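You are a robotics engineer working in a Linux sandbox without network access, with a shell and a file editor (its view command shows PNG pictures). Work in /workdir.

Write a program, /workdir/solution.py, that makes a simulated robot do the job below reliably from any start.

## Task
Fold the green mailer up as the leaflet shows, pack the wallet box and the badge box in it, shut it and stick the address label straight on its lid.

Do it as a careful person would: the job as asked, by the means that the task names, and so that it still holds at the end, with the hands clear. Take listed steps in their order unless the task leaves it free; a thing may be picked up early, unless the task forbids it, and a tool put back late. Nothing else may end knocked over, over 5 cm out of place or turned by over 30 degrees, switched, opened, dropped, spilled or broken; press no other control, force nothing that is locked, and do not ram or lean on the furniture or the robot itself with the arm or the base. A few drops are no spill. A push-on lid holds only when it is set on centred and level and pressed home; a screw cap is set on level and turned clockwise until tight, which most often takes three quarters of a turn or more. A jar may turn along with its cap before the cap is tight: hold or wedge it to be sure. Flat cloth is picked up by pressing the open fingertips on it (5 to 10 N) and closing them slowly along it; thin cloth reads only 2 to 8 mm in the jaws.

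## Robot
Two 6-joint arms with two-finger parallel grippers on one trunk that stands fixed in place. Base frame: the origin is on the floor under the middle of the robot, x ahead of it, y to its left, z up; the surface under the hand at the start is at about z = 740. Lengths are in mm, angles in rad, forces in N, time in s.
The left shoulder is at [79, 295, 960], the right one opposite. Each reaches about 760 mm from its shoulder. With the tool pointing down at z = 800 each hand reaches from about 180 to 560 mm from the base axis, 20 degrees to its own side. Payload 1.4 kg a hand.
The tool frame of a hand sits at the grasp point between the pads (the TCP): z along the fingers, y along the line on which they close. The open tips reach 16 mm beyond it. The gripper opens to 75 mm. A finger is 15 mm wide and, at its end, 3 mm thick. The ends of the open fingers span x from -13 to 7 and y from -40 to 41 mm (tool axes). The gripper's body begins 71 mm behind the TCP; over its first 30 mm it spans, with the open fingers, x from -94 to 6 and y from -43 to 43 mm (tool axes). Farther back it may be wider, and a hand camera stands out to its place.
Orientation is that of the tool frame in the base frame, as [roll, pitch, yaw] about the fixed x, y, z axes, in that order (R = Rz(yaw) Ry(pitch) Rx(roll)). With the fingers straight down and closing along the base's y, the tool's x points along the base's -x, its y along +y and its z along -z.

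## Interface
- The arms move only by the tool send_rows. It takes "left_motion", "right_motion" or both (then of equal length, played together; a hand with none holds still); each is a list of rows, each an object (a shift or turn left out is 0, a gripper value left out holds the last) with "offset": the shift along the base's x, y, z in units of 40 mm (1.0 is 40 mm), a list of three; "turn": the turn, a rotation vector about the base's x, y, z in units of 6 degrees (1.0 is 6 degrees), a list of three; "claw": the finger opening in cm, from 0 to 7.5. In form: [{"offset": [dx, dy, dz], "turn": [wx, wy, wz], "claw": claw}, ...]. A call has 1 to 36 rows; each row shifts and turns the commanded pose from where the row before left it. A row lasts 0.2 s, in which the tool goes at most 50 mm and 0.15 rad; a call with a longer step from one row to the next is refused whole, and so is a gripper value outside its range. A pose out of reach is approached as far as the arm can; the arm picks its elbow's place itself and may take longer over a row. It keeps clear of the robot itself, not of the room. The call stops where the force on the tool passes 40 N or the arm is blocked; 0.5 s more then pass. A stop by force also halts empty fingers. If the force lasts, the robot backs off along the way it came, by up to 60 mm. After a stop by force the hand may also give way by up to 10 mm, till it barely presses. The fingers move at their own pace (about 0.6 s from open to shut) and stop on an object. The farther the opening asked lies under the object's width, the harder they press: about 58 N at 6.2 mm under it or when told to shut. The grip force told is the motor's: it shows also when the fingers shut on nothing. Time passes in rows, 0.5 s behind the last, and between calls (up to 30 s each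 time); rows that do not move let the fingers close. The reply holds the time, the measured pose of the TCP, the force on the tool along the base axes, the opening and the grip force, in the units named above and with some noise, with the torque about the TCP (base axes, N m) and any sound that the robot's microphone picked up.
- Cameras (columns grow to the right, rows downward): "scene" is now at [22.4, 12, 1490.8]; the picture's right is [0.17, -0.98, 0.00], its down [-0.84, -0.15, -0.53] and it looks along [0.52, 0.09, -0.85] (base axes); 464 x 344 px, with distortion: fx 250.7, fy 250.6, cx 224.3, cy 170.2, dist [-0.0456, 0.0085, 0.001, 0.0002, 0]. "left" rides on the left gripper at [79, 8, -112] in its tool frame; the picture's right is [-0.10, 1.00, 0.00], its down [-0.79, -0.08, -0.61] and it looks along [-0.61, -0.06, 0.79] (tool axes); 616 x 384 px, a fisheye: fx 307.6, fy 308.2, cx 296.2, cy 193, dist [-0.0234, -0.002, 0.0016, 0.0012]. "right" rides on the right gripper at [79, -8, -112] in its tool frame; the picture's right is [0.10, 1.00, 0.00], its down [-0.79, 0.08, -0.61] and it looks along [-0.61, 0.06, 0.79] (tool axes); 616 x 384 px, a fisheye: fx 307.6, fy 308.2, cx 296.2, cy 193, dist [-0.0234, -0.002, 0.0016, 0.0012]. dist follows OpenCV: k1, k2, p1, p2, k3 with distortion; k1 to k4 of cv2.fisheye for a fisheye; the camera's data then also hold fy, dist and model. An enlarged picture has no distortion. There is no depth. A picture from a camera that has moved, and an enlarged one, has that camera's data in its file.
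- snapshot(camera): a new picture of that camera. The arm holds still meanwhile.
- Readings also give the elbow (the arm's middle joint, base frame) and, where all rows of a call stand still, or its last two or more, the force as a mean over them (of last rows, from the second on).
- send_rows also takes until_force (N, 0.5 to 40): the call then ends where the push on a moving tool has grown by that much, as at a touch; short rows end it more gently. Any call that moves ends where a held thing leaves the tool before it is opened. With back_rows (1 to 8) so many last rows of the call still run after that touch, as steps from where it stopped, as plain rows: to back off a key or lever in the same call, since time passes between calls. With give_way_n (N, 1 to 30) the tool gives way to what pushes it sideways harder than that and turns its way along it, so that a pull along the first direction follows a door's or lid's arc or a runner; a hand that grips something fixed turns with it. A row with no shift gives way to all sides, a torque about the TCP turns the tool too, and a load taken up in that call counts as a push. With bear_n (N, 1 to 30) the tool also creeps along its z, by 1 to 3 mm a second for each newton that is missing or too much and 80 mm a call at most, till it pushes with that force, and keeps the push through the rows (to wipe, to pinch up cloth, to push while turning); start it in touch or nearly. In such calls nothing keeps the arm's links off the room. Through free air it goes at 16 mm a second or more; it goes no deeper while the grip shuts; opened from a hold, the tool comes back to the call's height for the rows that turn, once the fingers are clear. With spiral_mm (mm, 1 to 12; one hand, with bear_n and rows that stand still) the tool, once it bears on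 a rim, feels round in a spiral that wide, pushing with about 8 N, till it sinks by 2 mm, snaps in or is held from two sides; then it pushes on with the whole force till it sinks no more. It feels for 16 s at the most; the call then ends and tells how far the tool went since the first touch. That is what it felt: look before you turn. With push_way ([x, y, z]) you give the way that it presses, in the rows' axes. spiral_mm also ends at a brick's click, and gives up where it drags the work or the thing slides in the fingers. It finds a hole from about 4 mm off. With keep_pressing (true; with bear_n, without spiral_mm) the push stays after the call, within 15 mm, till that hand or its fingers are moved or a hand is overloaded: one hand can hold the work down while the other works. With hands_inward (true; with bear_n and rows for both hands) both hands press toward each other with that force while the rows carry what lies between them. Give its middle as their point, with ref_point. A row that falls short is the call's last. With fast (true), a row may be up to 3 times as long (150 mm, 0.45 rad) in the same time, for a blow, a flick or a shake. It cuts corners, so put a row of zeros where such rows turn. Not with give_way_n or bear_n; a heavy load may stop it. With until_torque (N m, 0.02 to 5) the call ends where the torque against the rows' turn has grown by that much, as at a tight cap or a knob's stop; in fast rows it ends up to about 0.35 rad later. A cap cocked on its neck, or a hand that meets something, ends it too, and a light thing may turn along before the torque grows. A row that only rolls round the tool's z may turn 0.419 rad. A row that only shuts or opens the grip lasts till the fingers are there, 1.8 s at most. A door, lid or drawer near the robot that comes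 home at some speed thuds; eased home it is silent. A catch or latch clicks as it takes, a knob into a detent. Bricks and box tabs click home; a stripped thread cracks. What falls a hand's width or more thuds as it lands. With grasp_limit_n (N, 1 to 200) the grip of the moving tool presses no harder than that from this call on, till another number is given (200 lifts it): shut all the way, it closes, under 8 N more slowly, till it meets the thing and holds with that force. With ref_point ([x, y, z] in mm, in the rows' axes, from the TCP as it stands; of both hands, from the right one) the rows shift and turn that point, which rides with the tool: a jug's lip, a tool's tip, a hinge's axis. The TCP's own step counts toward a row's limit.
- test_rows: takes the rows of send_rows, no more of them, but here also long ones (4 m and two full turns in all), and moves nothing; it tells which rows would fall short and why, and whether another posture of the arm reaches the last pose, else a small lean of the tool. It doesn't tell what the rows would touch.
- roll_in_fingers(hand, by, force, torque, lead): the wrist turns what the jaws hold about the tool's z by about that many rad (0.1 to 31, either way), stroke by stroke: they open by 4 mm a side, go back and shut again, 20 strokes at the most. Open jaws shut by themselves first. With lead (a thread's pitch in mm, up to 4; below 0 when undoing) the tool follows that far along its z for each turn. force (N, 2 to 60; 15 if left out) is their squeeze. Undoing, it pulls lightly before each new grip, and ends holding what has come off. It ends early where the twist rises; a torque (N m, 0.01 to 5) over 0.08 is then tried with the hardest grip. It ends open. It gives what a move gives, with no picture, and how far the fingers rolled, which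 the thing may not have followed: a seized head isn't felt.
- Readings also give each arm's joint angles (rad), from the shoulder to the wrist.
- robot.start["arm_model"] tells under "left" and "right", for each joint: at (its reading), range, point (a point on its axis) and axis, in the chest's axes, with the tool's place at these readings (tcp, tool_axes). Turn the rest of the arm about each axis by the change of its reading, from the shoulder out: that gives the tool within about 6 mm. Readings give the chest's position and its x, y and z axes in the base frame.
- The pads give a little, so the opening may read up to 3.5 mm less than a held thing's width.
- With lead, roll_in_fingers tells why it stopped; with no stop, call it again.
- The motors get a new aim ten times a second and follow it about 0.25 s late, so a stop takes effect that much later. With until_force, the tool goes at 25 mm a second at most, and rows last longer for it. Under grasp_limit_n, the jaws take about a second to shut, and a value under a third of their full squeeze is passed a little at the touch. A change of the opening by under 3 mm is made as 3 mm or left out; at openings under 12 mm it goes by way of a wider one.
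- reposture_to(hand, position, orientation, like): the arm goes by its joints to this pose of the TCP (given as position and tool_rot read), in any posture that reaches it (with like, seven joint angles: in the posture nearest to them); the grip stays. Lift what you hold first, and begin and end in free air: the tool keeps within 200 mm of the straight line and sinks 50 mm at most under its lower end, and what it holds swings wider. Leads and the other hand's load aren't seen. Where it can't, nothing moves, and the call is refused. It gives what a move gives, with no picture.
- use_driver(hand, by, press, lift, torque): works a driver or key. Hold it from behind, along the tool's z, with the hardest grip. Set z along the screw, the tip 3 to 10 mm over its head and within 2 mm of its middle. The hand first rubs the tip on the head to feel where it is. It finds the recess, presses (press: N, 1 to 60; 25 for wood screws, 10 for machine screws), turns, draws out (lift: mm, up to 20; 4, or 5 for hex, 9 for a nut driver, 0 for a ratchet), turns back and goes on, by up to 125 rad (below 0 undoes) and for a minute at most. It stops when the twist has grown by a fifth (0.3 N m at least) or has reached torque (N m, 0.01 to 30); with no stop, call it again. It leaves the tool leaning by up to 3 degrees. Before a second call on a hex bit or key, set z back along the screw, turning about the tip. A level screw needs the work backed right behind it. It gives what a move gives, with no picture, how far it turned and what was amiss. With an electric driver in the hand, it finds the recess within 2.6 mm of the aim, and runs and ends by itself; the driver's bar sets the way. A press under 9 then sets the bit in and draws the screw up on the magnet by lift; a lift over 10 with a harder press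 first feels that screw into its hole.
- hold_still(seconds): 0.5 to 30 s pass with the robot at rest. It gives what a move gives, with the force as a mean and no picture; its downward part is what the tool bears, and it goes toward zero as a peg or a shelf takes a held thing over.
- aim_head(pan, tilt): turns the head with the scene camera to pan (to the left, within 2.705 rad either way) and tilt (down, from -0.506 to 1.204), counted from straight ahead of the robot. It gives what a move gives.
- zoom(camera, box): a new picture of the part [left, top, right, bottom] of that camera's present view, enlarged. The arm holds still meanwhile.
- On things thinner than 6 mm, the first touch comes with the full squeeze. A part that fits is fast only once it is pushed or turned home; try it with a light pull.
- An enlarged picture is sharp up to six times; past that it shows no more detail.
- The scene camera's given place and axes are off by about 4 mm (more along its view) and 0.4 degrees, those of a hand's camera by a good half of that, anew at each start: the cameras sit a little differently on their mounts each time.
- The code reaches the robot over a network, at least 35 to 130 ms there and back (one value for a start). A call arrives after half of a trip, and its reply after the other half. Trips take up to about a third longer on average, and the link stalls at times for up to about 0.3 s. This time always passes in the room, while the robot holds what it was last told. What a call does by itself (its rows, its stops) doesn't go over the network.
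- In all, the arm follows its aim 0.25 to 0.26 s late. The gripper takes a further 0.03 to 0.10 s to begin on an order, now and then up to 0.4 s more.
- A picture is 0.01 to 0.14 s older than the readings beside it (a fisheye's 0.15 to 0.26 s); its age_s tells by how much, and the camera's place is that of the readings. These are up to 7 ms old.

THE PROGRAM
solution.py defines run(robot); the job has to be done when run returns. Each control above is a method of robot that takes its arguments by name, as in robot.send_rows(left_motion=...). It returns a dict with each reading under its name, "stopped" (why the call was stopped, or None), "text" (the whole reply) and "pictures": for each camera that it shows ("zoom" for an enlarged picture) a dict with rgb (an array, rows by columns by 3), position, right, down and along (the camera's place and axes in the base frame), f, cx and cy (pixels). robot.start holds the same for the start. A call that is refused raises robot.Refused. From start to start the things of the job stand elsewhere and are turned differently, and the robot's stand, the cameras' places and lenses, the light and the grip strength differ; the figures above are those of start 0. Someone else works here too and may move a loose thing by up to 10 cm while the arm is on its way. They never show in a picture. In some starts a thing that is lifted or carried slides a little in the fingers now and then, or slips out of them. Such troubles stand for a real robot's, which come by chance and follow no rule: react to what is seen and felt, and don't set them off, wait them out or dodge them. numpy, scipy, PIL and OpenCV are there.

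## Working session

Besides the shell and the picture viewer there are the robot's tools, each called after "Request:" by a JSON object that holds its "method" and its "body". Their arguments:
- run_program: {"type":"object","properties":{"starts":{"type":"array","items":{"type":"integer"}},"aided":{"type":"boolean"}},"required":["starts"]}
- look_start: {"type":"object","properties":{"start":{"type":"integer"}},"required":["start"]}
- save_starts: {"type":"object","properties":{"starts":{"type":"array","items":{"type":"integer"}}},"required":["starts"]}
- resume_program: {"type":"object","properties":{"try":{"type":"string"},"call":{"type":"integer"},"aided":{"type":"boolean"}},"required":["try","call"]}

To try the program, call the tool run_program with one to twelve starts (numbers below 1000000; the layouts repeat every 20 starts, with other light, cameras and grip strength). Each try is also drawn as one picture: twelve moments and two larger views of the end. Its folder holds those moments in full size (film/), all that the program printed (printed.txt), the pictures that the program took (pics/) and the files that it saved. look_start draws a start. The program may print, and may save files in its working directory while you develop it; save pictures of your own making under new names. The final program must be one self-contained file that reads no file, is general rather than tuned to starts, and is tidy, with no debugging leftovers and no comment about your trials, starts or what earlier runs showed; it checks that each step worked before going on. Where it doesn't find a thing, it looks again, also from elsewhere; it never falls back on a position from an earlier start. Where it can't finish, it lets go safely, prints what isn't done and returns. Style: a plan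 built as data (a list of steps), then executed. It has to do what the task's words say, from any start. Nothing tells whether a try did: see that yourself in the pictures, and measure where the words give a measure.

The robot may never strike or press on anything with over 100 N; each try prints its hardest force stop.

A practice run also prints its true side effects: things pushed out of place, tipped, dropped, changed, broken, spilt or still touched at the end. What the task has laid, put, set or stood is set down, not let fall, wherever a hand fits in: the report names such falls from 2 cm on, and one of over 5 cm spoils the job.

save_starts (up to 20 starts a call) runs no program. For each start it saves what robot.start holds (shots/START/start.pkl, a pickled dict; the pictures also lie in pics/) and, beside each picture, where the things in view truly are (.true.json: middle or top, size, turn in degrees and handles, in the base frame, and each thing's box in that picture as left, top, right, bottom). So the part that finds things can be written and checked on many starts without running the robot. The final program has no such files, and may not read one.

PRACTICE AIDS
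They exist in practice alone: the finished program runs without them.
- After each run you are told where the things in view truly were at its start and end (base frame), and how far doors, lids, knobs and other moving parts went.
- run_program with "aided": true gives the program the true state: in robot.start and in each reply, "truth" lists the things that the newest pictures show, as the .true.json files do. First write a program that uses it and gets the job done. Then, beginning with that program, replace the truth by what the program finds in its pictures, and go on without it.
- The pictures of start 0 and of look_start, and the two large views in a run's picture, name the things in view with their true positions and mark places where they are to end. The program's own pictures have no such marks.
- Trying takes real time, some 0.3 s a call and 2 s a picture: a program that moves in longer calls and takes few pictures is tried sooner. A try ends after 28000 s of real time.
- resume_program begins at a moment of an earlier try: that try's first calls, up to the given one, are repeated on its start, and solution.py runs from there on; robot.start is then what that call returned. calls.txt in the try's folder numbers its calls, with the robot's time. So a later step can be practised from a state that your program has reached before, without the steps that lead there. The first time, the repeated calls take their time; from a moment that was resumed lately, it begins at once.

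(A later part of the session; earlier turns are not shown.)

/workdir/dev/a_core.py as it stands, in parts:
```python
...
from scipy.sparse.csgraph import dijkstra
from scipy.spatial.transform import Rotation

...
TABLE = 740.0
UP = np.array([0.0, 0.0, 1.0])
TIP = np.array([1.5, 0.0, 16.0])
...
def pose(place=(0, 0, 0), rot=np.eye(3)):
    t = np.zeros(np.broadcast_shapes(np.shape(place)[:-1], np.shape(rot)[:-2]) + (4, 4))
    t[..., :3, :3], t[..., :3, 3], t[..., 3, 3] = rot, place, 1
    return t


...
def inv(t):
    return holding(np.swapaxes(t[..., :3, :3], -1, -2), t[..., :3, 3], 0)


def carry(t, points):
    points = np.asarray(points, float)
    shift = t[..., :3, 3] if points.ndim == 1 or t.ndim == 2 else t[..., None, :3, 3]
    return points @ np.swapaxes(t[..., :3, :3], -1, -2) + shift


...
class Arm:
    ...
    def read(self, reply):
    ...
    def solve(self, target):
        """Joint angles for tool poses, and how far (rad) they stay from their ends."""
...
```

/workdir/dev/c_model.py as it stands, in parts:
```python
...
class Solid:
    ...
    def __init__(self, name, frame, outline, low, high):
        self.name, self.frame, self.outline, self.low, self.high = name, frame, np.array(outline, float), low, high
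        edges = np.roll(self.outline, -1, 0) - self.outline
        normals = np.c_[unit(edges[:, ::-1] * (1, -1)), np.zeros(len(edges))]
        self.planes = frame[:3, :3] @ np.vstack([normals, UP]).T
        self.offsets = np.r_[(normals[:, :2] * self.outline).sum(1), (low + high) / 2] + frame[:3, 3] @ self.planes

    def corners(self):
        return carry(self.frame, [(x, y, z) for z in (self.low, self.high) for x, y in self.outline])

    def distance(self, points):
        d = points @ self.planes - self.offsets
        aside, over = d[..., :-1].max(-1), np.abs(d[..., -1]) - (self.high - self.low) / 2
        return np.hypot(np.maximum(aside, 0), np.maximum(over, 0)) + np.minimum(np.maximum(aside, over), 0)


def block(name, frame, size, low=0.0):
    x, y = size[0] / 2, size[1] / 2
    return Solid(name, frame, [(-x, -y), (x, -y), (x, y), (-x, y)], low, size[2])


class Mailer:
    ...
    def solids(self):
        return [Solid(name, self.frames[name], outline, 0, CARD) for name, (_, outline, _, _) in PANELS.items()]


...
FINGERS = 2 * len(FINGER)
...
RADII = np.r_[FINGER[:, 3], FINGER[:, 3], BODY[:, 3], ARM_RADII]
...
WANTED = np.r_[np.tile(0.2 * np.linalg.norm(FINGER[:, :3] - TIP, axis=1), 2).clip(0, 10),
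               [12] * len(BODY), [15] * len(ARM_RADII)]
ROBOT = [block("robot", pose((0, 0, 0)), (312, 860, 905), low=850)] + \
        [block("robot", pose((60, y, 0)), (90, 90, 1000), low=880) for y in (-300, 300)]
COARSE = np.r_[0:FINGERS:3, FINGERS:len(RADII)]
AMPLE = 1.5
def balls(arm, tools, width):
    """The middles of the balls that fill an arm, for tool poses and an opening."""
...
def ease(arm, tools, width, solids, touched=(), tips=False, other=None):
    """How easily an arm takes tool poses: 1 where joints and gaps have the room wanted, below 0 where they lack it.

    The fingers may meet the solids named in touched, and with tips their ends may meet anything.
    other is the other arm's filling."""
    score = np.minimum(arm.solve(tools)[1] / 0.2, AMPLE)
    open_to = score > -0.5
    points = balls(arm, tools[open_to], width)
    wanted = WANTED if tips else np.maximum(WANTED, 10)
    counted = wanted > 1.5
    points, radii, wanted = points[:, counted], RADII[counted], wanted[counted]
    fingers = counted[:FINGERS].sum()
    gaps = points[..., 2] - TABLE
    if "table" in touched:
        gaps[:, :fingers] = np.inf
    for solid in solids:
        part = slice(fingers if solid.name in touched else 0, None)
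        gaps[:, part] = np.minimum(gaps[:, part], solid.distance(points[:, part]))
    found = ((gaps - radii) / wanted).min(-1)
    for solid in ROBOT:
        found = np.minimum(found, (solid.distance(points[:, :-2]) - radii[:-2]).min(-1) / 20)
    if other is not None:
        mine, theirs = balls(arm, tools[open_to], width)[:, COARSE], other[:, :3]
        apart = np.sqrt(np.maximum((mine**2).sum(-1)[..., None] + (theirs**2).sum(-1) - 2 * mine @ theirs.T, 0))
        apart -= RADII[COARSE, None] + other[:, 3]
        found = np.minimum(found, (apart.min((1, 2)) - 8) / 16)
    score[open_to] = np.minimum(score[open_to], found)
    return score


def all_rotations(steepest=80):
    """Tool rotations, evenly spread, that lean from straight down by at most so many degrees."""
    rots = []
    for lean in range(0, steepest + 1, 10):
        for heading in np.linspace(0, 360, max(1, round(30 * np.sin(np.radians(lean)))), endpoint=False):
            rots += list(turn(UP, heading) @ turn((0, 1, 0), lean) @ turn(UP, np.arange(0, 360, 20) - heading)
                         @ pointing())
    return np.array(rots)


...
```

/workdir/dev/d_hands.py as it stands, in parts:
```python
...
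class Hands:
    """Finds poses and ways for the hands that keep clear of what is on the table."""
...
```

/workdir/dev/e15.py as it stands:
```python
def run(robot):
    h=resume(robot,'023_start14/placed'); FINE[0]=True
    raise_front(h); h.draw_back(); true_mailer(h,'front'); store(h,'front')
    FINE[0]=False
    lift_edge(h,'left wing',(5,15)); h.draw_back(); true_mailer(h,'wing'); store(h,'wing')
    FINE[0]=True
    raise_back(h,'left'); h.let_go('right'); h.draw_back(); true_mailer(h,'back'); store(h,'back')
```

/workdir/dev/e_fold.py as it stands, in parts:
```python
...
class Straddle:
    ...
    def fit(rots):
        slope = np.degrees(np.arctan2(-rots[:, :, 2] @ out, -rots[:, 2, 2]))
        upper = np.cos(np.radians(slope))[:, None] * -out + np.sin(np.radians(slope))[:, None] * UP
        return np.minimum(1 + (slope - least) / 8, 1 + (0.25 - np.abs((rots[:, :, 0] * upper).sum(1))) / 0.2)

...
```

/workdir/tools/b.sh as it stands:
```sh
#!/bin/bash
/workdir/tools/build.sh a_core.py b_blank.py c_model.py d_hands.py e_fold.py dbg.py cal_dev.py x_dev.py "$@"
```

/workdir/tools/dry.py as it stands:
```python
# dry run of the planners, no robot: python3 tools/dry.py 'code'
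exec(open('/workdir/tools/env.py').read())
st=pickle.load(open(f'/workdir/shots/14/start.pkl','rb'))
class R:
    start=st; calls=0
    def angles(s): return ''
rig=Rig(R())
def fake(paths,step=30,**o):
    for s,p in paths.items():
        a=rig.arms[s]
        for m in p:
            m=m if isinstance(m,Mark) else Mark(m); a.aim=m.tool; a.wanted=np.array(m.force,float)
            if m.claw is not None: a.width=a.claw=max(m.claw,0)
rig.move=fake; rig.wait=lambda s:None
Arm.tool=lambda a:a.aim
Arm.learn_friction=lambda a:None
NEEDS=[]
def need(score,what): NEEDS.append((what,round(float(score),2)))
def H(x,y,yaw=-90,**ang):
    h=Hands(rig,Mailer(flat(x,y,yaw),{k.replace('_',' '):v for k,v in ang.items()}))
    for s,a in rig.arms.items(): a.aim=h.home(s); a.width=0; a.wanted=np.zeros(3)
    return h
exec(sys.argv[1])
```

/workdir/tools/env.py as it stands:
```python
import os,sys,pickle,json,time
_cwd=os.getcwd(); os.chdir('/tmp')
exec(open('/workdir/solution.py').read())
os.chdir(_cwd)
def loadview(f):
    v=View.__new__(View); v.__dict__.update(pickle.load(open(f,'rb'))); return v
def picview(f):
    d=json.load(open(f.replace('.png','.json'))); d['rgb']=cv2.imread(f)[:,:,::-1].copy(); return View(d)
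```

```bash
cd /workdir && python3 - <<'EOF'
s=open('dev/c_model.py').read()
old=s[s.index("        self.planes = frame"):s.index("    def corners(self)")]
s=s.replace(old,'''        planes = np.vstack([normals, UP]) @ frame[:3, :3].T
        offsets = np.r_[(normals[:, :2] * self.outline).sum(1), (low + high) / 2] + planes @ frame[:3, 3]
        self.planes, self.offsets = planes.astype(np.float32), offsets.astype(np.float32)[:, None]

''')
old=s[s.index("        d = points @ self.planes"):s.index("def block(")]
s=s.replace(old,'''        """How far points lie outside it (roughly, near its corners)."""
        d = self.planes @ np.reshape(points, (-1, 3)).T - self.offsets
        aside, over = d[:-1].max(0), np.abs(d[-1]) - (self.high - self.low) / 2
        outside = np.sqrt(np.maximum(aside, 0) ** 2 + np.maximum(over, 0) ** 2)
        return (outside + np.minimum(np.maximum(aside, over), 0)).reshape(np.shape(points)[:-1])


''')
old=s[s.index("    score = np.minimum(arm.solve(tools)[1] / 0.2, AMPLE)"):s.index("def all_rotations")]
s=s.replace(old,'''    score = np.minimum(arm.solve(tools)[1] / 0.2, AMPLE)
    left = np.flatnonzero(score > -0.5)
    points = np.swapaxes(balls(arm, tools[left], width), 0, 1).astype(np.float32)
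    wanted = WANTED if tips else np.maximum(WANTED, 10)
    for solid in [TOP, *ROBOT, *solids]:
        counted = wanted > 1.5
        counted[:FINGERS] &= solid.name not in touched
        counted[-2:] &= solid.name != "robot"
        gaps = solid.distance(points[counted]) - RADII[counted, None]
        found = (gaps / (20 if solid.name == "robot" else wanted[counted, None])).min(0)
        score[left] = np.minimum(score[left], found)
        if tips and (found < -0.5).any():
            left, points = left[found > -0.5], points[:, found > -0.5]
    if other is not None and len(left):
        mine = points[COARSE]
        near = other[cdist(other[:, :3], mine[:, ::20].reshape(-1, 3)).min(1) < 150]
        if len(near):
            apart = (cdist(near[:, :3], mine.reshape(-1, 3)) - near[:, 3:]).min(0).reshape(mine.shape[:2])
            score[left] = np.minimum(score[left], ((apart - RADII[COARSE, None]).min(0) - 8) / 16)
    return score


''')
s=s.replace('ROBOT = [','TOP = block("table", pose(), (4000, 4000, TABLE))\nROBOT = [')
open('dev/c_model.py','w').write(s)
EOF
sed -i 's/^from scipy.spatial.transform import Rotation/from scipy.spatial.distance import cdist\nfrom scipy.spatial.transform import Rotation/' dev/a_core.py
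cat >> tools/dry.py <<'EOF'
EOF
python3 - <<'EOF'
s=open('/workdir/tools/dry.py').read()
s=s.replace("exec(sys.argv[1])",'''def why(side,tool,width,solids,touched=(),other=None):
    a=rig.arms[side]; q,room=a.solve(tool); p=balls(a,tool,width); out=[(room/0.2,'J%d'%(np.minimum(q-a.limits[:,0],a.limits[:,1]-q).argmin()+1))]
    for so in [TOP,*ROBOT,*solids]:
        c=WANTED>1.5; c[:FINGERS]&=so.name not in touched; c[-2:]&=so.name!='robot'
        g=np.where(c,(so.distance(p)-RADII)/(20 if so.name=='robot' else WANTED+1e-9),9); out.append((g.min(),f'{so.name}#{g.argmin()-FINGERS}'))
    if other is not None: out.append((((cdist(other[:,:3],p[COARSE])-other[:,3:]-RADII[COARSE]).min()-8)/16,'other'))
    z=tool[:3,2]
    return f'lean{np.degrees(np.arccos(-z[2])):.0f} az{np.degrees(np.arctan2(-z[0],z[1])):.0f} '+' '.join(f'{n}:{v:.2f}' for v,n in sorted(out)[:2])
VERB=[False]
_lay=Hands.lay_out
def lay(h,side,stages,other=None):
    t,s=_lay(h,side,stages,other)
    if VERB[0]:
        for i,(tool,g) in enumerate(zip(t,stages)): print('  ',i,why(side,tool,0,h.solids(g.mailer),g.touched,other),'fit',g.fit and g.fit(tool[None,:3,:3]).round(2))
    return t,s
Hands.lay_out=lay
_fh=Hands.find_hold
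def fh(h,side,spots,shapes,other):
    t,s=_fh(h,side,spots,shapes,other)
    if VERB[0]: print('   hold',round(s,2),carry(inv(h.mailer.place)@t,TIP).round(),why(side,t,0,sum([h.solids(x) for x in shapes],[]),('base',),other))
    return t,s
Hands.find_hold=fh
exec(sys.argv[1])''')
open('/workdir/tools/dry.py','w').write(s)
EOF
tools/b.sh e15.py; python3 tools/dry.py '
h=H(364,25,front_wall=82,left_wing=26); t=time.time(); VERB[0]=True
import cProfile,pstats
cProfile.run("raise_back(h,\"left\")","/tmp/p"); print(NEEDS,time.time()-t); pstats.Stats("/tmp/p").sort_stats("tottime").print_stats(6)' | cut -c1-150
```

```text
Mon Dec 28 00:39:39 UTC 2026
   0 lean60 az-159 table#2:1.80 J5:2.85 fit [1.4]
   1 lean60 az-159 table#2:1.13 left inner wall#15:2.25 fit [1.4]
   2 lean60 az-159 table#2:1.13 left inner wall#15:2.01 fit [1.4]
   3 lean60 az-159 table#2:1.46 left wing#0:2.04 fit [1.4]
   4 lean70 az-154 left wing#3:0.22 left outer wall#15:0.41 fit [0.8]
   5 lean80 az-174 left inner wall#15:0.20 left wing#0:0.24 fit [0.1]
   6 lean70 az167 J4:0.96 left wing#0:1.56 fit None
   7 lean60 az159 lid#-10:0.97 left wing#-6:0.98 fit None
   8 lean60 az159 back wall#-20:1.36 lid#-17:1.46 fit None
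   9 lean50 az168 back wall#-43:1.77 lid#-33:1.95 fit None
   10 lean50 az168 left back ear#-29:2.42 back wall#-29:2.46 fit None
   11 lean50 az168 back wall#-29:2.22 left back ear#-29:2.28 fit None
   12 lean50 az168 lid#0:2.46 left wing#0:2.46 fit None
   hold -0.31 [ 68. -28.   4.] lean10 az18 flap#16:-2.01 right wing#10:-1.45
   hold -0.31 [ 68. -28.   4.] lean10 az18 flap#16:-2.01 right wing#10:-1.45
   0 lean60 az-159 table#2:1.80 J5:2.85 fit [1.4]
   1 lean60 az-159 table#2:1.13 left inner wall#15:2.25 fit [1.4]
   2 lean60 az-159 table#2:1.13 left inner wall#15:2.01 fit [1.4]
   3 lean60 az-159 table#2:1.46 left wing#0:2.04 fit [1.4]
   4 lean70 az-154 left wing#3:0.22 left outer wall#15:0.41 fit [0.8]
   5 lean80 az-174 left inner wall#15:0.20 left wing#0:0.24 fit [0.1]
   6 lean70 az167 J4:0.96 left wing#0:1.56 fit None
   7 lean60 az159 lid#-10:0.97 left wing#-6:0.98 fit None
   8 lean60 az159 back wall#-20:1.36 lid#-17:1.46 fit None
   9 lean50 az168 back wall#-43:1.77 lid#-33:1.95 fit None
   10 lean50 az168 left back ear#-29:2.42 back wall#-29:2.46 fit None
   11 lean50 az168 back wall#-29:2.22 left back ear#-29:2.28 fit None
   12 lean50 az168 lid#0:2.46 left wing#0:2.46 fit NoneTraceback (most recent call last):
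  File "/workdir/tools/dry.py", line 45, in <module>
    exec(sys.argv[1])
    ~~~~^^^^^^^^^^^^^
  File "<string>", line 4, in <module>
    return _pyprofile._Utils(Profile).run(statement, filename, sort)
           ~~~~~~~~~~~~~~~~~~~~~~~~~~~~~~^^^^^^^^^^^^^^^^^^^^^^^^^^^
    prof.run(statement)
    ~~~~~~~~^^^^^^^^^^^
    return self.runctx(cmd, dict, dict)
           ~~~~~~~~~~~^^^^^^^^^^^^^^^^^
    exec(cmd, globals, locals)
    ~~~~^^^^^^^^^^^^^^^^^^^^^^
  File "<string>", line 1, in <module>
  File "<string>", line 1029, in raise_back
  File "<string>", line 1000, in push
  File "<string>", line 862, in press
  File "<string>", line 802, in travel
  File "<string>", line 709, in ease
IndexError: index 105 is out of bounds for axis 0 with size 105
```

```bash
cd /workdir && ls -la dev tools && wc -l dev/*.py
```

```text
dev:
total 168
drwxr-xr-x 2 agent agent  4096 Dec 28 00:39 .
drwxr-xr-x 9 agent agent  4096 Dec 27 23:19 ..
-rw-r--r-- 1 agent agent 18544 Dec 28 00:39 a_core.py
-rw-r--r-- 1 agent agent 16223 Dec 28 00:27 a_core_v1.py
-rw-r--r-- 1 agent agent  7657 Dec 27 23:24 b_blank.py
-rw-r--r-- 1 agent agent  9385 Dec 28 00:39 c_model.py
-rw-r--r-- 1 agent agent  2356 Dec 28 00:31 cal_dev.py
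-rw-r--r-- 1 agent agent  6019 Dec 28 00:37 d_hands.py
-rw-r--r-- 1 agent agent  2567 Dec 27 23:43 dbg.py
-rw-r--r-- 1 agent agent  1163 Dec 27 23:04 e1.py
-rw-r--r-- 1 agent agent  1894 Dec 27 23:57 e10.py
-rw-r--r-- 1 agent agent  2423 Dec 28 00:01 e11.py
-rw-r--r-- 1 agent agent   585 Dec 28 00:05 e12.py
-rw-r--r-- 1 agent agent  2074 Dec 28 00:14 e13.py
-rw-r--r-- 1 agent agent  1795 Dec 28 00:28 e14.py
-rw-r--r-- 1 agent agent   372 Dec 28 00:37 e15.py
-rw-r--r-- 1 agent agent  1876 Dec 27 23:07 e2.py
-rw-r--r-- 1 agent agent  1181 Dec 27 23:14 e3.py
-rw-r--r-- 1 agent agent  3141 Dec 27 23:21 e4.py
-rw-r--r-- 1 agent agent  2025 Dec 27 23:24 e5.py
-rw-r--r-- 1 agent agent  2134 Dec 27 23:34 e6.py
-rw-r--r-- 1 agent agent  1934 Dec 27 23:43 e7.py
-rw-r--r-- 1 agent agent  1475 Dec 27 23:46 e8.py
-rw-r--r-- 1 agent agent  1540 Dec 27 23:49 e9.py
-rw-r--r-- 1 agent agent 11700 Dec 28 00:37 e_fold.py
-rw-r--r-- 1 agent agent  1904 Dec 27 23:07 kin0.py
-rw-r--r-- 1 agent agent  2930 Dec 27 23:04 lib0.py
-rw-r--r-- 1 agent agent  2471 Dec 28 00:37 x_dev.py
-rw-r--r-- 1 agent agent  1831 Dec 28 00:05 x_help.py

tools:
total 60
drwxr-xr-x 2 agent agent 4096 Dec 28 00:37 .
drwxr-xr-x 9 agent agent 4096 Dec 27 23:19 ..
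-rwxr-xr-x 1 agent agent  121 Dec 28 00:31 b.sh
-rwxr-xr-x 1 agent agent  105 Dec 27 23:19 build.sh
-rw-r--r-- 1 agent agent 3273 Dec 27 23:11 calfit.py
-rw-r--r-- 1 agent agent 3477 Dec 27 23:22 calgls.py
-rw-r--r-- 1 agent agent 2663 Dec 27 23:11 calmodel.py
-rw-r--r-- 1 agent agent 2246 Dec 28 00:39 dry.py
-rw-r--r-- 1 agent agent  343 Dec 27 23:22 env.py
-rw-r--r-- 1 agent agent  671 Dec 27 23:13 fric.py
-rw-r--r-- 1 agent agent  734 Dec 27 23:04 geom.py
-rwxr-xr-x 1 agent agent  261 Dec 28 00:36 l.sh
-rw-r--r-- 1 agent agent  779 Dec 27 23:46 mont.py
-rw-r--r-- 1 agent agent 1191 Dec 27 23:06 rect.py
-rw-r--r-- 1 agent agent  747 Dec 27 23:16 t3.py
   413 dev/a_core.py
   378 dev/a_core_v1.py
   155 dev/b_blank.py
   186 dev/c_model.py
    42 dev/cal_dev.py
   119 dev/d_hands.py
    51 dev/dbg.py
    24 dev/e1.py
    33 dev/e10.py
    37 dev/e11.py
    14 dev/e12.py
    40 dev/e13.py
    29 dev/e14.py
     7 dev/e15.py
    34 dev/e2.py
    27 dev/e3.py
    51 dev/e4.py
    30 dev/e5.py
    36 dev/e6.py
    34 dev/e7.py
    25 dev/e8.py
    24 dev/e9.py
   226 dev/e_fold.py
    29 dev/kin0.py
    55 dev/lib0.py
    48 dev/x_dev.py
    27 dev/x_help.py
  2174 total
```

```bash
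cd /workdir && cat dev/a_core.py
```

```text
from typing import NamedTuple

import numpy as np
import cv2
from scipy.sparse.csgraph import dijkstra
from scipy.spatial.distance import cdist
from scipy.spatial.transform import Rotation

SIDES = ("left", "right")
TABLE = 740.0
UP = np.array([0.0, 0.0, 1.0])
TIP = np.array([1.5, 0.0, 16.0])


class Trouble(Exception):
    """A step could not be done or did not work."""


# ---------------------------------------------------------------- poses

def unit(v):
    v = np.asarray(v, float)
    return v / np.linalg.norm(v, axis=-1, keepdims=True)


def spin(axis, angle):
    """Rotation matrices about a unit axis (rad)."""
    x, y, z = axis
    k, angle = np.array([[0, -z, y], [z, 0, -x], [-y, x, 0]]), np.asarray(angle)[..., None, None]
    return np.eye(3) + np.sin(angle) * k + (1 - np.cos(angle)) * (k @ k)


def turn(axis, degrees):
    return spin(unit(axis), np.radians(degrees))


def from_vector(v):
    size = np.linalg.norm(v)
    return spin(np.asarray(v) / size, size) if size > 1e-12 else np.eye(3)


def to_vector(rot):
    return cv2.Rodrigues(np.ascontiguousarray(rot))[0].ravel() if np.trace(rot) < 2.9 else \
        np.array([rot[2, 1] - rot[1, 2], rot[0, 2] - rot[2, 0], rot[1, 0] - rot[0, 1]]) \
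        * (0.5 + (3 - np.trace(rot)) / 12)


def pose(place=(0, 0, 0), rot=np.eye(3)):
    t = np.zeros(np.broadcast_shapes(np.shape(place)[:-1], np.shape(rot)[:-2]) + (4, 4))
    t[..., :3, :3], t[..., :3, 3], t[..., 3, 3] = rot, place, 1
    return t


def holding(rot, own, place):
    """The poses with these rotations that put a point of their own at a place."""
    return pose(place - (rot @ np.asarray(own, float)[..., None])[..., 0], rot)


def about(point, axis, degrees):
    """The motion that turns about a line."""
    return holding(turn(axis, degrees), point, point)


def flat(x, y, yaw, z=TABLE):
    return pose((x, y, z), turn(UP, yaw))


def yaw_of(t):
    return np.degrees(np.arctan2(t[1, 0], t[0, 0]))


def wrap(degrees, period=360.0):
    return (degrees + period / 2) % period - period / 2


def inv(t):
    return holding(np.swapaxes(t[..., :3, :3], -1, -2), t[..., :3, 3], 0)


def carry(t, points):
    points = np.asarray(points, float)
    shift = t[..., :3, 3] if points.ndim == 1 or t.ndim == 2 else t[..., None, :3, 3]
    return points @ np.swapaxes(t[..., :3, :3], -1, -2) + shift


def gap(a, b):
    """Shift and turn that take pose a to pose b."""
    return np.r_[b[:3, 3] - a[:3, 3], to_vector(b[:3, :3] @ a[:3, :3].T)]


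def nudged(t, d):
    return pose(t[:3, 3] + d[:3], from_vector(d[3:]) @ t[:3, :3])


def pointing(along=-UP, face=(-1, 0, 0)):
    """Tool rotations from the way the fingers point and the way the camera side faces."""
    z = unit(along)
    x = unit(face - (face * z).sum(-1, keepdims=True) * z)
    return np.stack(np.broadcast_arrays(x, np.cross(z, x), z), -1)


def hand(tip, along=-UP, face=(-1, 0, 0)):
    return holding(pointing(along, face), TIP, tip)


def raised(t, height):
    return pose((0, 0, height)) @ t


# ---------------------------------------------------------------- one arm

class Arm:
    """Kinematics of one arm, with what is known of its joint errors and friction."""

    JOINTS = [0, 1, 3, 4, 5, 6]
    LINKS, CRANK, WRIST = (20.0, 264.0, 252.14, 74.1), np.radians(13.77), np.array([-44.0, 0.0, -166.3])
    STIFFNESS = np.array([80, 80, 80, 10, 10, 10]) * 1000.0
    PLAY = np.radians([0.23, 0.13, 0.14, 0.15, 0.16, 0.27])
    DROOP = np.radians([0, 0, 0, 0.28, 0.12, 0.08])
    # The errors: joint offsets (6), the foot's shift and turn (6), the camera mount's (6), the amount of play.
    USUAL = np.r_[np.zeros(18), 1.0]
    SPREAD = np.r_[np.radians([0.8, 0.8, 0.8, 2.5, 1.5, 3]), 4, 4, 2.5, np.radians([0.45, 0.45, 0.01]),
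                   [1.0] * 3, np.radians([0.15] * 3), 0.35]

    def __init__(self, start, side):
        model, chest = start["arm_model"][side], np.array(start["chest position"])
        self.side = side
        self.sign = 1 if side == "left" else -1
        self.zero = np.array(model["at"])[self.JOINTS]
        self.limits = np.array(model["range"])[self.JOINTS]
        self.points = np.array(model["point"])[self.JOINTS] + chest
        self.axes = np.array([unit(a) for a in np.array(model["axis"])[self.JOINTS]])
        self.home = pose(model["tcp"] + chest, Rotation.from_matrix(np.transpose(model["tool_axes"])).as_matrix())
        joints = self.chain(np.zeros(6))[1]
        self.shoulder = np.r_[joints[0, :2], joints[1, 2]]
        self.errors = self.USUAL.copy()
        self.lag = np.radians([[0.35, 0.85, 0.75, 0.8, 0.65, 0.4]] * 2)
        self.way = np.zeros(6)
        self.command = None
        self.read(start)
        self.restart()
        self.mount = inv(self.reading) @ View(start["pictures"][side]).pose

    def read(self, reply):
        rot = Rotation.from_euler("xyz", reply[self.side + "_tool_rot"]).as_matrix()
        self.reading = pose(reply[self.side + "_position"], rot)
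        self.q = self.solve(self.reading)[0]
        self.command = self.reading if self.command is None else self.command
        self.wound = self.solve(self.command)[0] - self.q
        self.slack = np.tanh(self.wound / (0.6 * self.lag.mean(0)))
        self.width = reply[self.side + "_width"]
        self.force = np.array(reply[self.side + "_contact_force"])

    def chain(self, q):
        """The tool's pose, and a point and the direction of each joint's axis."""
        rot, shift = np.eye(3), np.zeros(3)
        points, axes = np.empty((6, 3)), np.empty((6, 3))
        for i in range(6):
            points[i], axes[i] = rot @ self.points[i] + shift, rot @ self.axes[i]
            rot = rot @ spin(self.axes[i], q[i] - self.zero[i])
            shift = points[i] - rot @ self.points[i]
        return pose(shift, rot) @ self.home, points, axes

    def solve(self, target):
        """Joint angles for tool poses, and how far (rad) they stay from their ends."""
        x, z = target[..., :3, 0], target[..., :3, 2]
        wrist = carry(target, self.WRIST) - self.shoulder
        heading = np.arctan2(wrist[..., 1], wrist[..., 0])
        out = np.stack([np.cos(heading), np.sin(heading), 0 * heading], -1)
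        pitch = np.arctan2((z * out).sum(-1), z[..., 2]) % (2 * np.pi)
        swing = np.arccos(np.clip(self.sign * (z * np.cross(out, UP)).sum(-1), -1, 1))
        under = np.cos(pitch)[..., None] * out - np.sin(pitch)[..., None] * UP
        roll = np.arctan2(self.sign * (x * np.cross(under, z)).sum(-1), (x * under).sum(-1))
        offset, upper, fore, last = self.LINKS
        r = np.hypot(wrist[..., 0], wrist[..., 1]) - offset - last * np.sin(pitch)
        h = wrist[..., 2] - last * np.cos(pitch)
        bend = np.arccos(np.clip((r * r + h * h - upper**2 - fore**2) / (2 * upper * fore), -1, 1))
        lean = np.arctan2(r, h) - np.arctan2(fore * np.sin(bend), upper + fore * np.cos(bend))
        q = np.stack([-self.sign * heading, lean, bend + self.CRANK, pitch - lean - bend - self.CRANK, swing, roll], -1)
        return q, np.minimum(np.minimum(q - self.limits[:, 0], self.limits[:, 1] - q).min(-1), bend - 0.3)

    def forward(self, q):
        """Tool poses for joint angles, and the places of shoulder, elbow, knuckle, wrist and wrist motor."""
        out = np.stack([np.cos(q[..., 0]), -self.sign * np.sin(q[..., 0]), 0 * q[..., 0]], -1)

        def link(pitch):
            return np.sin(pitch)[..., None] * out + np.cos(pitch)[..., None] * UP

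        pitch, swing, roll = q[..., 1:4].sum(-1), q[..., 4:5], self.sign * q[..., 5:6]
        under = link(pitch + np.pi / 2)
        steps = [out, link(q[..., 1]), link(q[..., 1] + q[..., 2] - self.CRANK), link(pitch), under]
        joints = self.shoulder + np.cumsum(np.stack(steps, -2) * np.r_[self.LINKS, -55][:, None], -2)
        z = np.sin(swing) * link(pitch) + self.sign * np.cos(swing) * np.cross(out, UP)
        rot = pointing(z, np.cos(roll) * under + np.sin(roll) * np.cross(under, z))
        return holding(rot, self.WRIST, joints[..., 3, :]), joints

    def weight(self, q):
        """Rough gravity torque on each joint (N m)."""
        tool, points, axes = self.chain(q)
        masses = np.array([1.3, 1.0, 0.45, 0.4, 0.7])[:, None]
        middles = np.vstack([(points[1:4] + points[2:5]) / 2, points[5], carry(tool, (-35, 0, -95))])
        levers = [((middles[max(j - 1, 0):] - points[j]) * masses[max(j - 1, 0):]).sum(0) for j in range(6)]
        return (axes * np.cross(levers, (0, 0, -0.00981))).sum(1)

    def true_joints(self, q, slack, errors):
        return q + errors[:6] + self.DROOP * np.tanh(self.weight(q) / 0.1) - errors[18] * self.PLAY * slack

    def foot(self, errors):
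        """The motion from where the arm is said to be mounted to where it is."""
        return nudged(pose(self.points[0]), errors[6:12]) @ pose(-self.points[0])

    def true_tool(self, q, slack, errors):
        return self.foot(errors) @ self.chain(self.true_joints(q, slack, errors))[0]

    def tool(self):
        """Where the tool truly is."""
        return self.true_tool(self.q, self.slack, self.errors)

    def tip(self):
        return carry(self.tool(), TIP)

    def lens(self, errors=None):
        """The camera's pose in the tool frame."""
        return nudged(self.mount, (self.errors if errors is None else errors)[12:18])

    def miss(self):
        """From where the fingertips are to where they are wanted."""
        return carry(self.aim, TIP) - self.tip()

    def push(self):
        """The force that the fingertips exert, from how far the joints are wound up."""
        wound = self.wound - np.clip(self.wound, -self.lag[0], self.lag[1]) * 0.9
        tool, points, axes = self.chain(self.q)
        levers = np.cross(axes, carry(tool, TIP) - points)
        return np.linalg.lstsq(levers / self.STIFFNESS[:, None], wound, rcond=None)[0]

    def row(self, target, force):
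        """The row that takes the tool to a true pose, allowing for friction, play and a wanted push."""
        q, room = self.solve(inv(self.foot(self.errors)) @ target)
        if room < -0.25:
            raise Trouble(f"the {self.side} hand can't reach {np.round(target[:3, 3])}")
        self.way = np.clip(self.way + (q - self.aim_q) / np.radians(0.15), -1, 1)
        self.aim, self.aim_q = target, q
        wind = self.way * np.where(self.way > 0, self.lag[1], self.lag[0]) + self.load
        tool, points, axes = self.chain(q)
        wind += np.cross(axes, carry(tool, TIP) - points) @ force / self.STIFFNESS
        motors = 2 * q - self.true_joints(q, np.tanh(wind / (0.6 * self.lag.mean(0))), self.errors) + wind
        motors = np.clip(motors, self.limits[:, 0] + 0.02, self.limits[:, 1] - 0.02)
        step = gap(self.command, self.chain(motors)[0])
        step /= max(1, np.linalg.norm(step[:3]) / 49, np.linalg.norm(step[3:]) / 0.148)
        self.command = nudged(self.command, step)
        return {"offset": (step[:3] / 40).tolist(), "turn": (np.degrees(step[3:]) / 6).tolist()}

    def learn_friction(self):
        """After a move through free air: note how far each joint trails."""
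        trail = self.wound - self.load
        for j in np.flatnonzero(np.abs(self.way) == 1):
            k = int(self.way[j] > 0)
            self.lag[k, j] += 0.3 * (np.clip(trail[j] * self.way[j], 0, 0.03) - self.lag[k, j])

    def restart(self):
        """Plan on from where the tool is."""
        self.aim_q = self.true_joints(self.q, self.slack, self.errors)
        self.aim = self.tool()
        self.load, self.wanted, self.claw = np.zeros(6), np.zeros(3), self.width


# ---------------------------------------------------------------- pictures

class View:
    """A picture with its camera."""

    def __init__(self, picture):
        self.rgb = np.asarray(picture["rgb"])
        axes = np.column_stack([picture["right"], picture["down"], picture["along"]])
        self.pose = pose(picture["position"], Rotation.from_matrix(axes).as_matrix())
        self.focal = np.array([picture["f"], picture.get("fy", picture["f"])], float)
        self.centre = np.array([picture["cx"], picture["cy"]], float)
        self.model, self.dist = picture.get("model"), picture.get("dist")
        self.hidden = np.zeros(self.rgb.shape[:2], np.uint8)

    def project(self, points, camera=None):
        q = carry(inv(self.pose if camera is None else camera), points)
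        d = self.dist
        if self.model == "fisheye":
            r = np.hypot(q[..., 0], q[..., 1]) + 1e-9
            t = np.minimum(np.arctan2(r, q[..., 2]), 1.6)
            xy = q[..., :2] * (t * (1 + d[0] * t**2 + d[1] * t**4 + d[2] * t**6 + d[3] * t**8) / r)[..., None]
        else:
            xy = q[..., :2] / np.maximum(q[..., 2:], 1.0)
            if self.model == "radial":
                x, y = xy[..., 0], xy[..., 1]
                r2 = x * x + y * y
                k = 1 + d[0] * r2 + d[1] * r2**2 + d[4] * r2**3
                xy = np.stack([x * k + 2 * d[2] * x * y + d[3] * (r2 + 2 * x * x),
                               y * k + d[2] * (r2 + 2 * y * y) + 2 * d[3] * x * y], -1)
        return xy * self.focal + self.centre

    def colours(self, blur=0.7):
        """The picture as floats, with what the hands hide blanked out."""
        image = cv2.GaussianBlur(self.rgb.astype(np.float32), (0, 0), blur)
        image[self.hidden > 0] = np.nan
        return image

    def from_above(self, frame, xs, ys, z=0.0):
        """The picture laid out on a plane of a frame; rows follow ys and columns xs."""
        x, y = np.meshgrid(xs, ys)
        return sample(self.colours(), self.project(carry(frame, np.stack([x, y, 0 * x + z], -1))))


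def sample(image, at):
    at = np.clip(at, -9, 9999).astype(np.float32)
    return cv2.remap(image, at[..., 0], at[..., 1], cv2.INTER_LINEAR,
                     borderMode=cv2.BORDER_CONSTANT, borderValue=(np.nan,) * 4)


def greenness(image):
    return (image[..., 1] - image[..., 0]) / (image.sum(-1) + 30)


# ---------------------------------------------------------------- both arms

class Mark(NamedTuple):
    """A tool pose to go to, with the opening and the push wanted there and the least rows to take."""
    tool: np.ndarray
    claw: float = None
    force: tuple = (0, 0, 0)
    rows: int = 1
    gradual: bool = False


class Rig:
    """Moves the arms along true poses and takes pictures."""

    def __init__(self, robot):
        self.robot = robot
        self.arms = {side: Arm(robot.start, side) for side in SIDES}
        self.heard = ""
        self.scene_error = np.eye(4)

    def note(self, reply):
        for arm in self.arms.values():
            if arm.side + "_position" in reply:
                arm.read(reply)
        self.heard += "".join(line for line in reply["text"].lower().splitlines() if "click" in line)
        return reply

    def move(self, paths, step=30.0, **options):
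        """Take each named hand through its marks, at most step mm a row; the hands reach their marks together."""
        paths = {side: [mark if isinstance(mark, Mark) else Mark(mark) for mark in path]
                 for side, path in paths.items()}
        rows = {side: [] for side in paths}
        for marks in zip(*paths.values()):
            legs = [(self.arms[side], mark) for side, mark in zip(paths, marks)]
            shifts = [gap(arm.aim @ pose(TIP), mark.tool @ pose(TIP)) for arm, mark in legs]
            count = max(max(np.linalg.norm(d[:3]) / step, np.linalg.norm(d[3:]) / min(0.11, step / 150), mark.rows)
                        for d, (_, mark) in zip(shifts, legs))
            shares = np.linspace(0, 1, int(np.ceil(count)) + 1)[1:]
            for d, (arm, mark) in zip(shifts, legs):
                tip, force, claw = arm.aim @ pose(TIP), arm.wanted, arm.claw
                arm.wanted = np.array(mark.force, float)
                for share in shares:
                    row = arm.row(nudged(tip, d * share) @ pose(-TIP), force + (arm.wanted - force) * share)
                    if mark.claw is not None:
                        arm.claw = claw + (mark.claw - claw) * (share if mark.gradual else 1)
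                        row["claw"] = arm.claw / 10
                    rows[arm.side].append(row)
        for first in range(0, len(rows[next(iter(rows))]), 36):
            motions = {side + "_motion": rows[side][first:first + 36] for side in rows}
            reply = self.note(self.robot.send_rows(**motions, **options))
            if reply["stopped"] or "out of reach" in reply["text"]:
                for side in paths:
                    self.arms[side].command = self.arms[side].reading
                    self.arms[side].restart()
                raise Trouble("a move was cut short: " + str(reply["stopped"] or "out of reach"))

    def wait(self, seconds):
        self.note(self.robot.hold_still(seconds=seconds))

    def settle(self, side, within=1.2, tries=3):
        """In free air: bring the fingertips closer to their aim."""
        arm = self.arms[side]
        for _ in range(tries):
            if np.linalg.norm(arm.miss()) < within:
                break
            short = arm.aim_q - arm.true_joints(arm.q, arm.slack, arm.errors)
            turn_back = (np.abs(short) > np.radians(0.12)) & (short * arm.way <= 0)
            arm.way[turn_back] = np.sign(short[turn_back]) * 0.8
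            arm.load = np.where(turn_back, 0, arm.load + short * (short * arm.way > 0))
            self.move({side: [arm.aim]})

    def look(self, camera):
        view = View(self.note(self.robot.snapshot(camera=camera))["pictures"][camera])
        if camera == "scene":
            view.pose = self.scene_error @ view.pose
        else:
            view.pose = self.arms[camera].tool() @ self.arms[camera].lens()
        return view

    def zoom(self, camera, view, points, margin=6):
        """An enlarged picture of the part of a view that holds the points."""
        at, size = view.project(points), np.array(view.rgb.shape[1::-1], float)
        low, high = at.min(0) - margin, at.max(0) + margin
        half = size * np.clip(((high - low) / size).max(), 1 / 6, 1) / 2
        middle = np.clip((low + high) / 2, half, size - half)
        reply = self.robot.zoom(camera=camera, box=np.r_[middle - half, middle + half].tolist())
        close = View(reply["pictures"]["zoom"])
        if camera == "scene":
            close.pose = self.scene_error @ close.pose
        else:
            arm = self.arms[camera]
            close.pose = arm.tool() @ arm.lens() @ inv(arm.reading @ arm.mount) @ close.pose
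        return close
```

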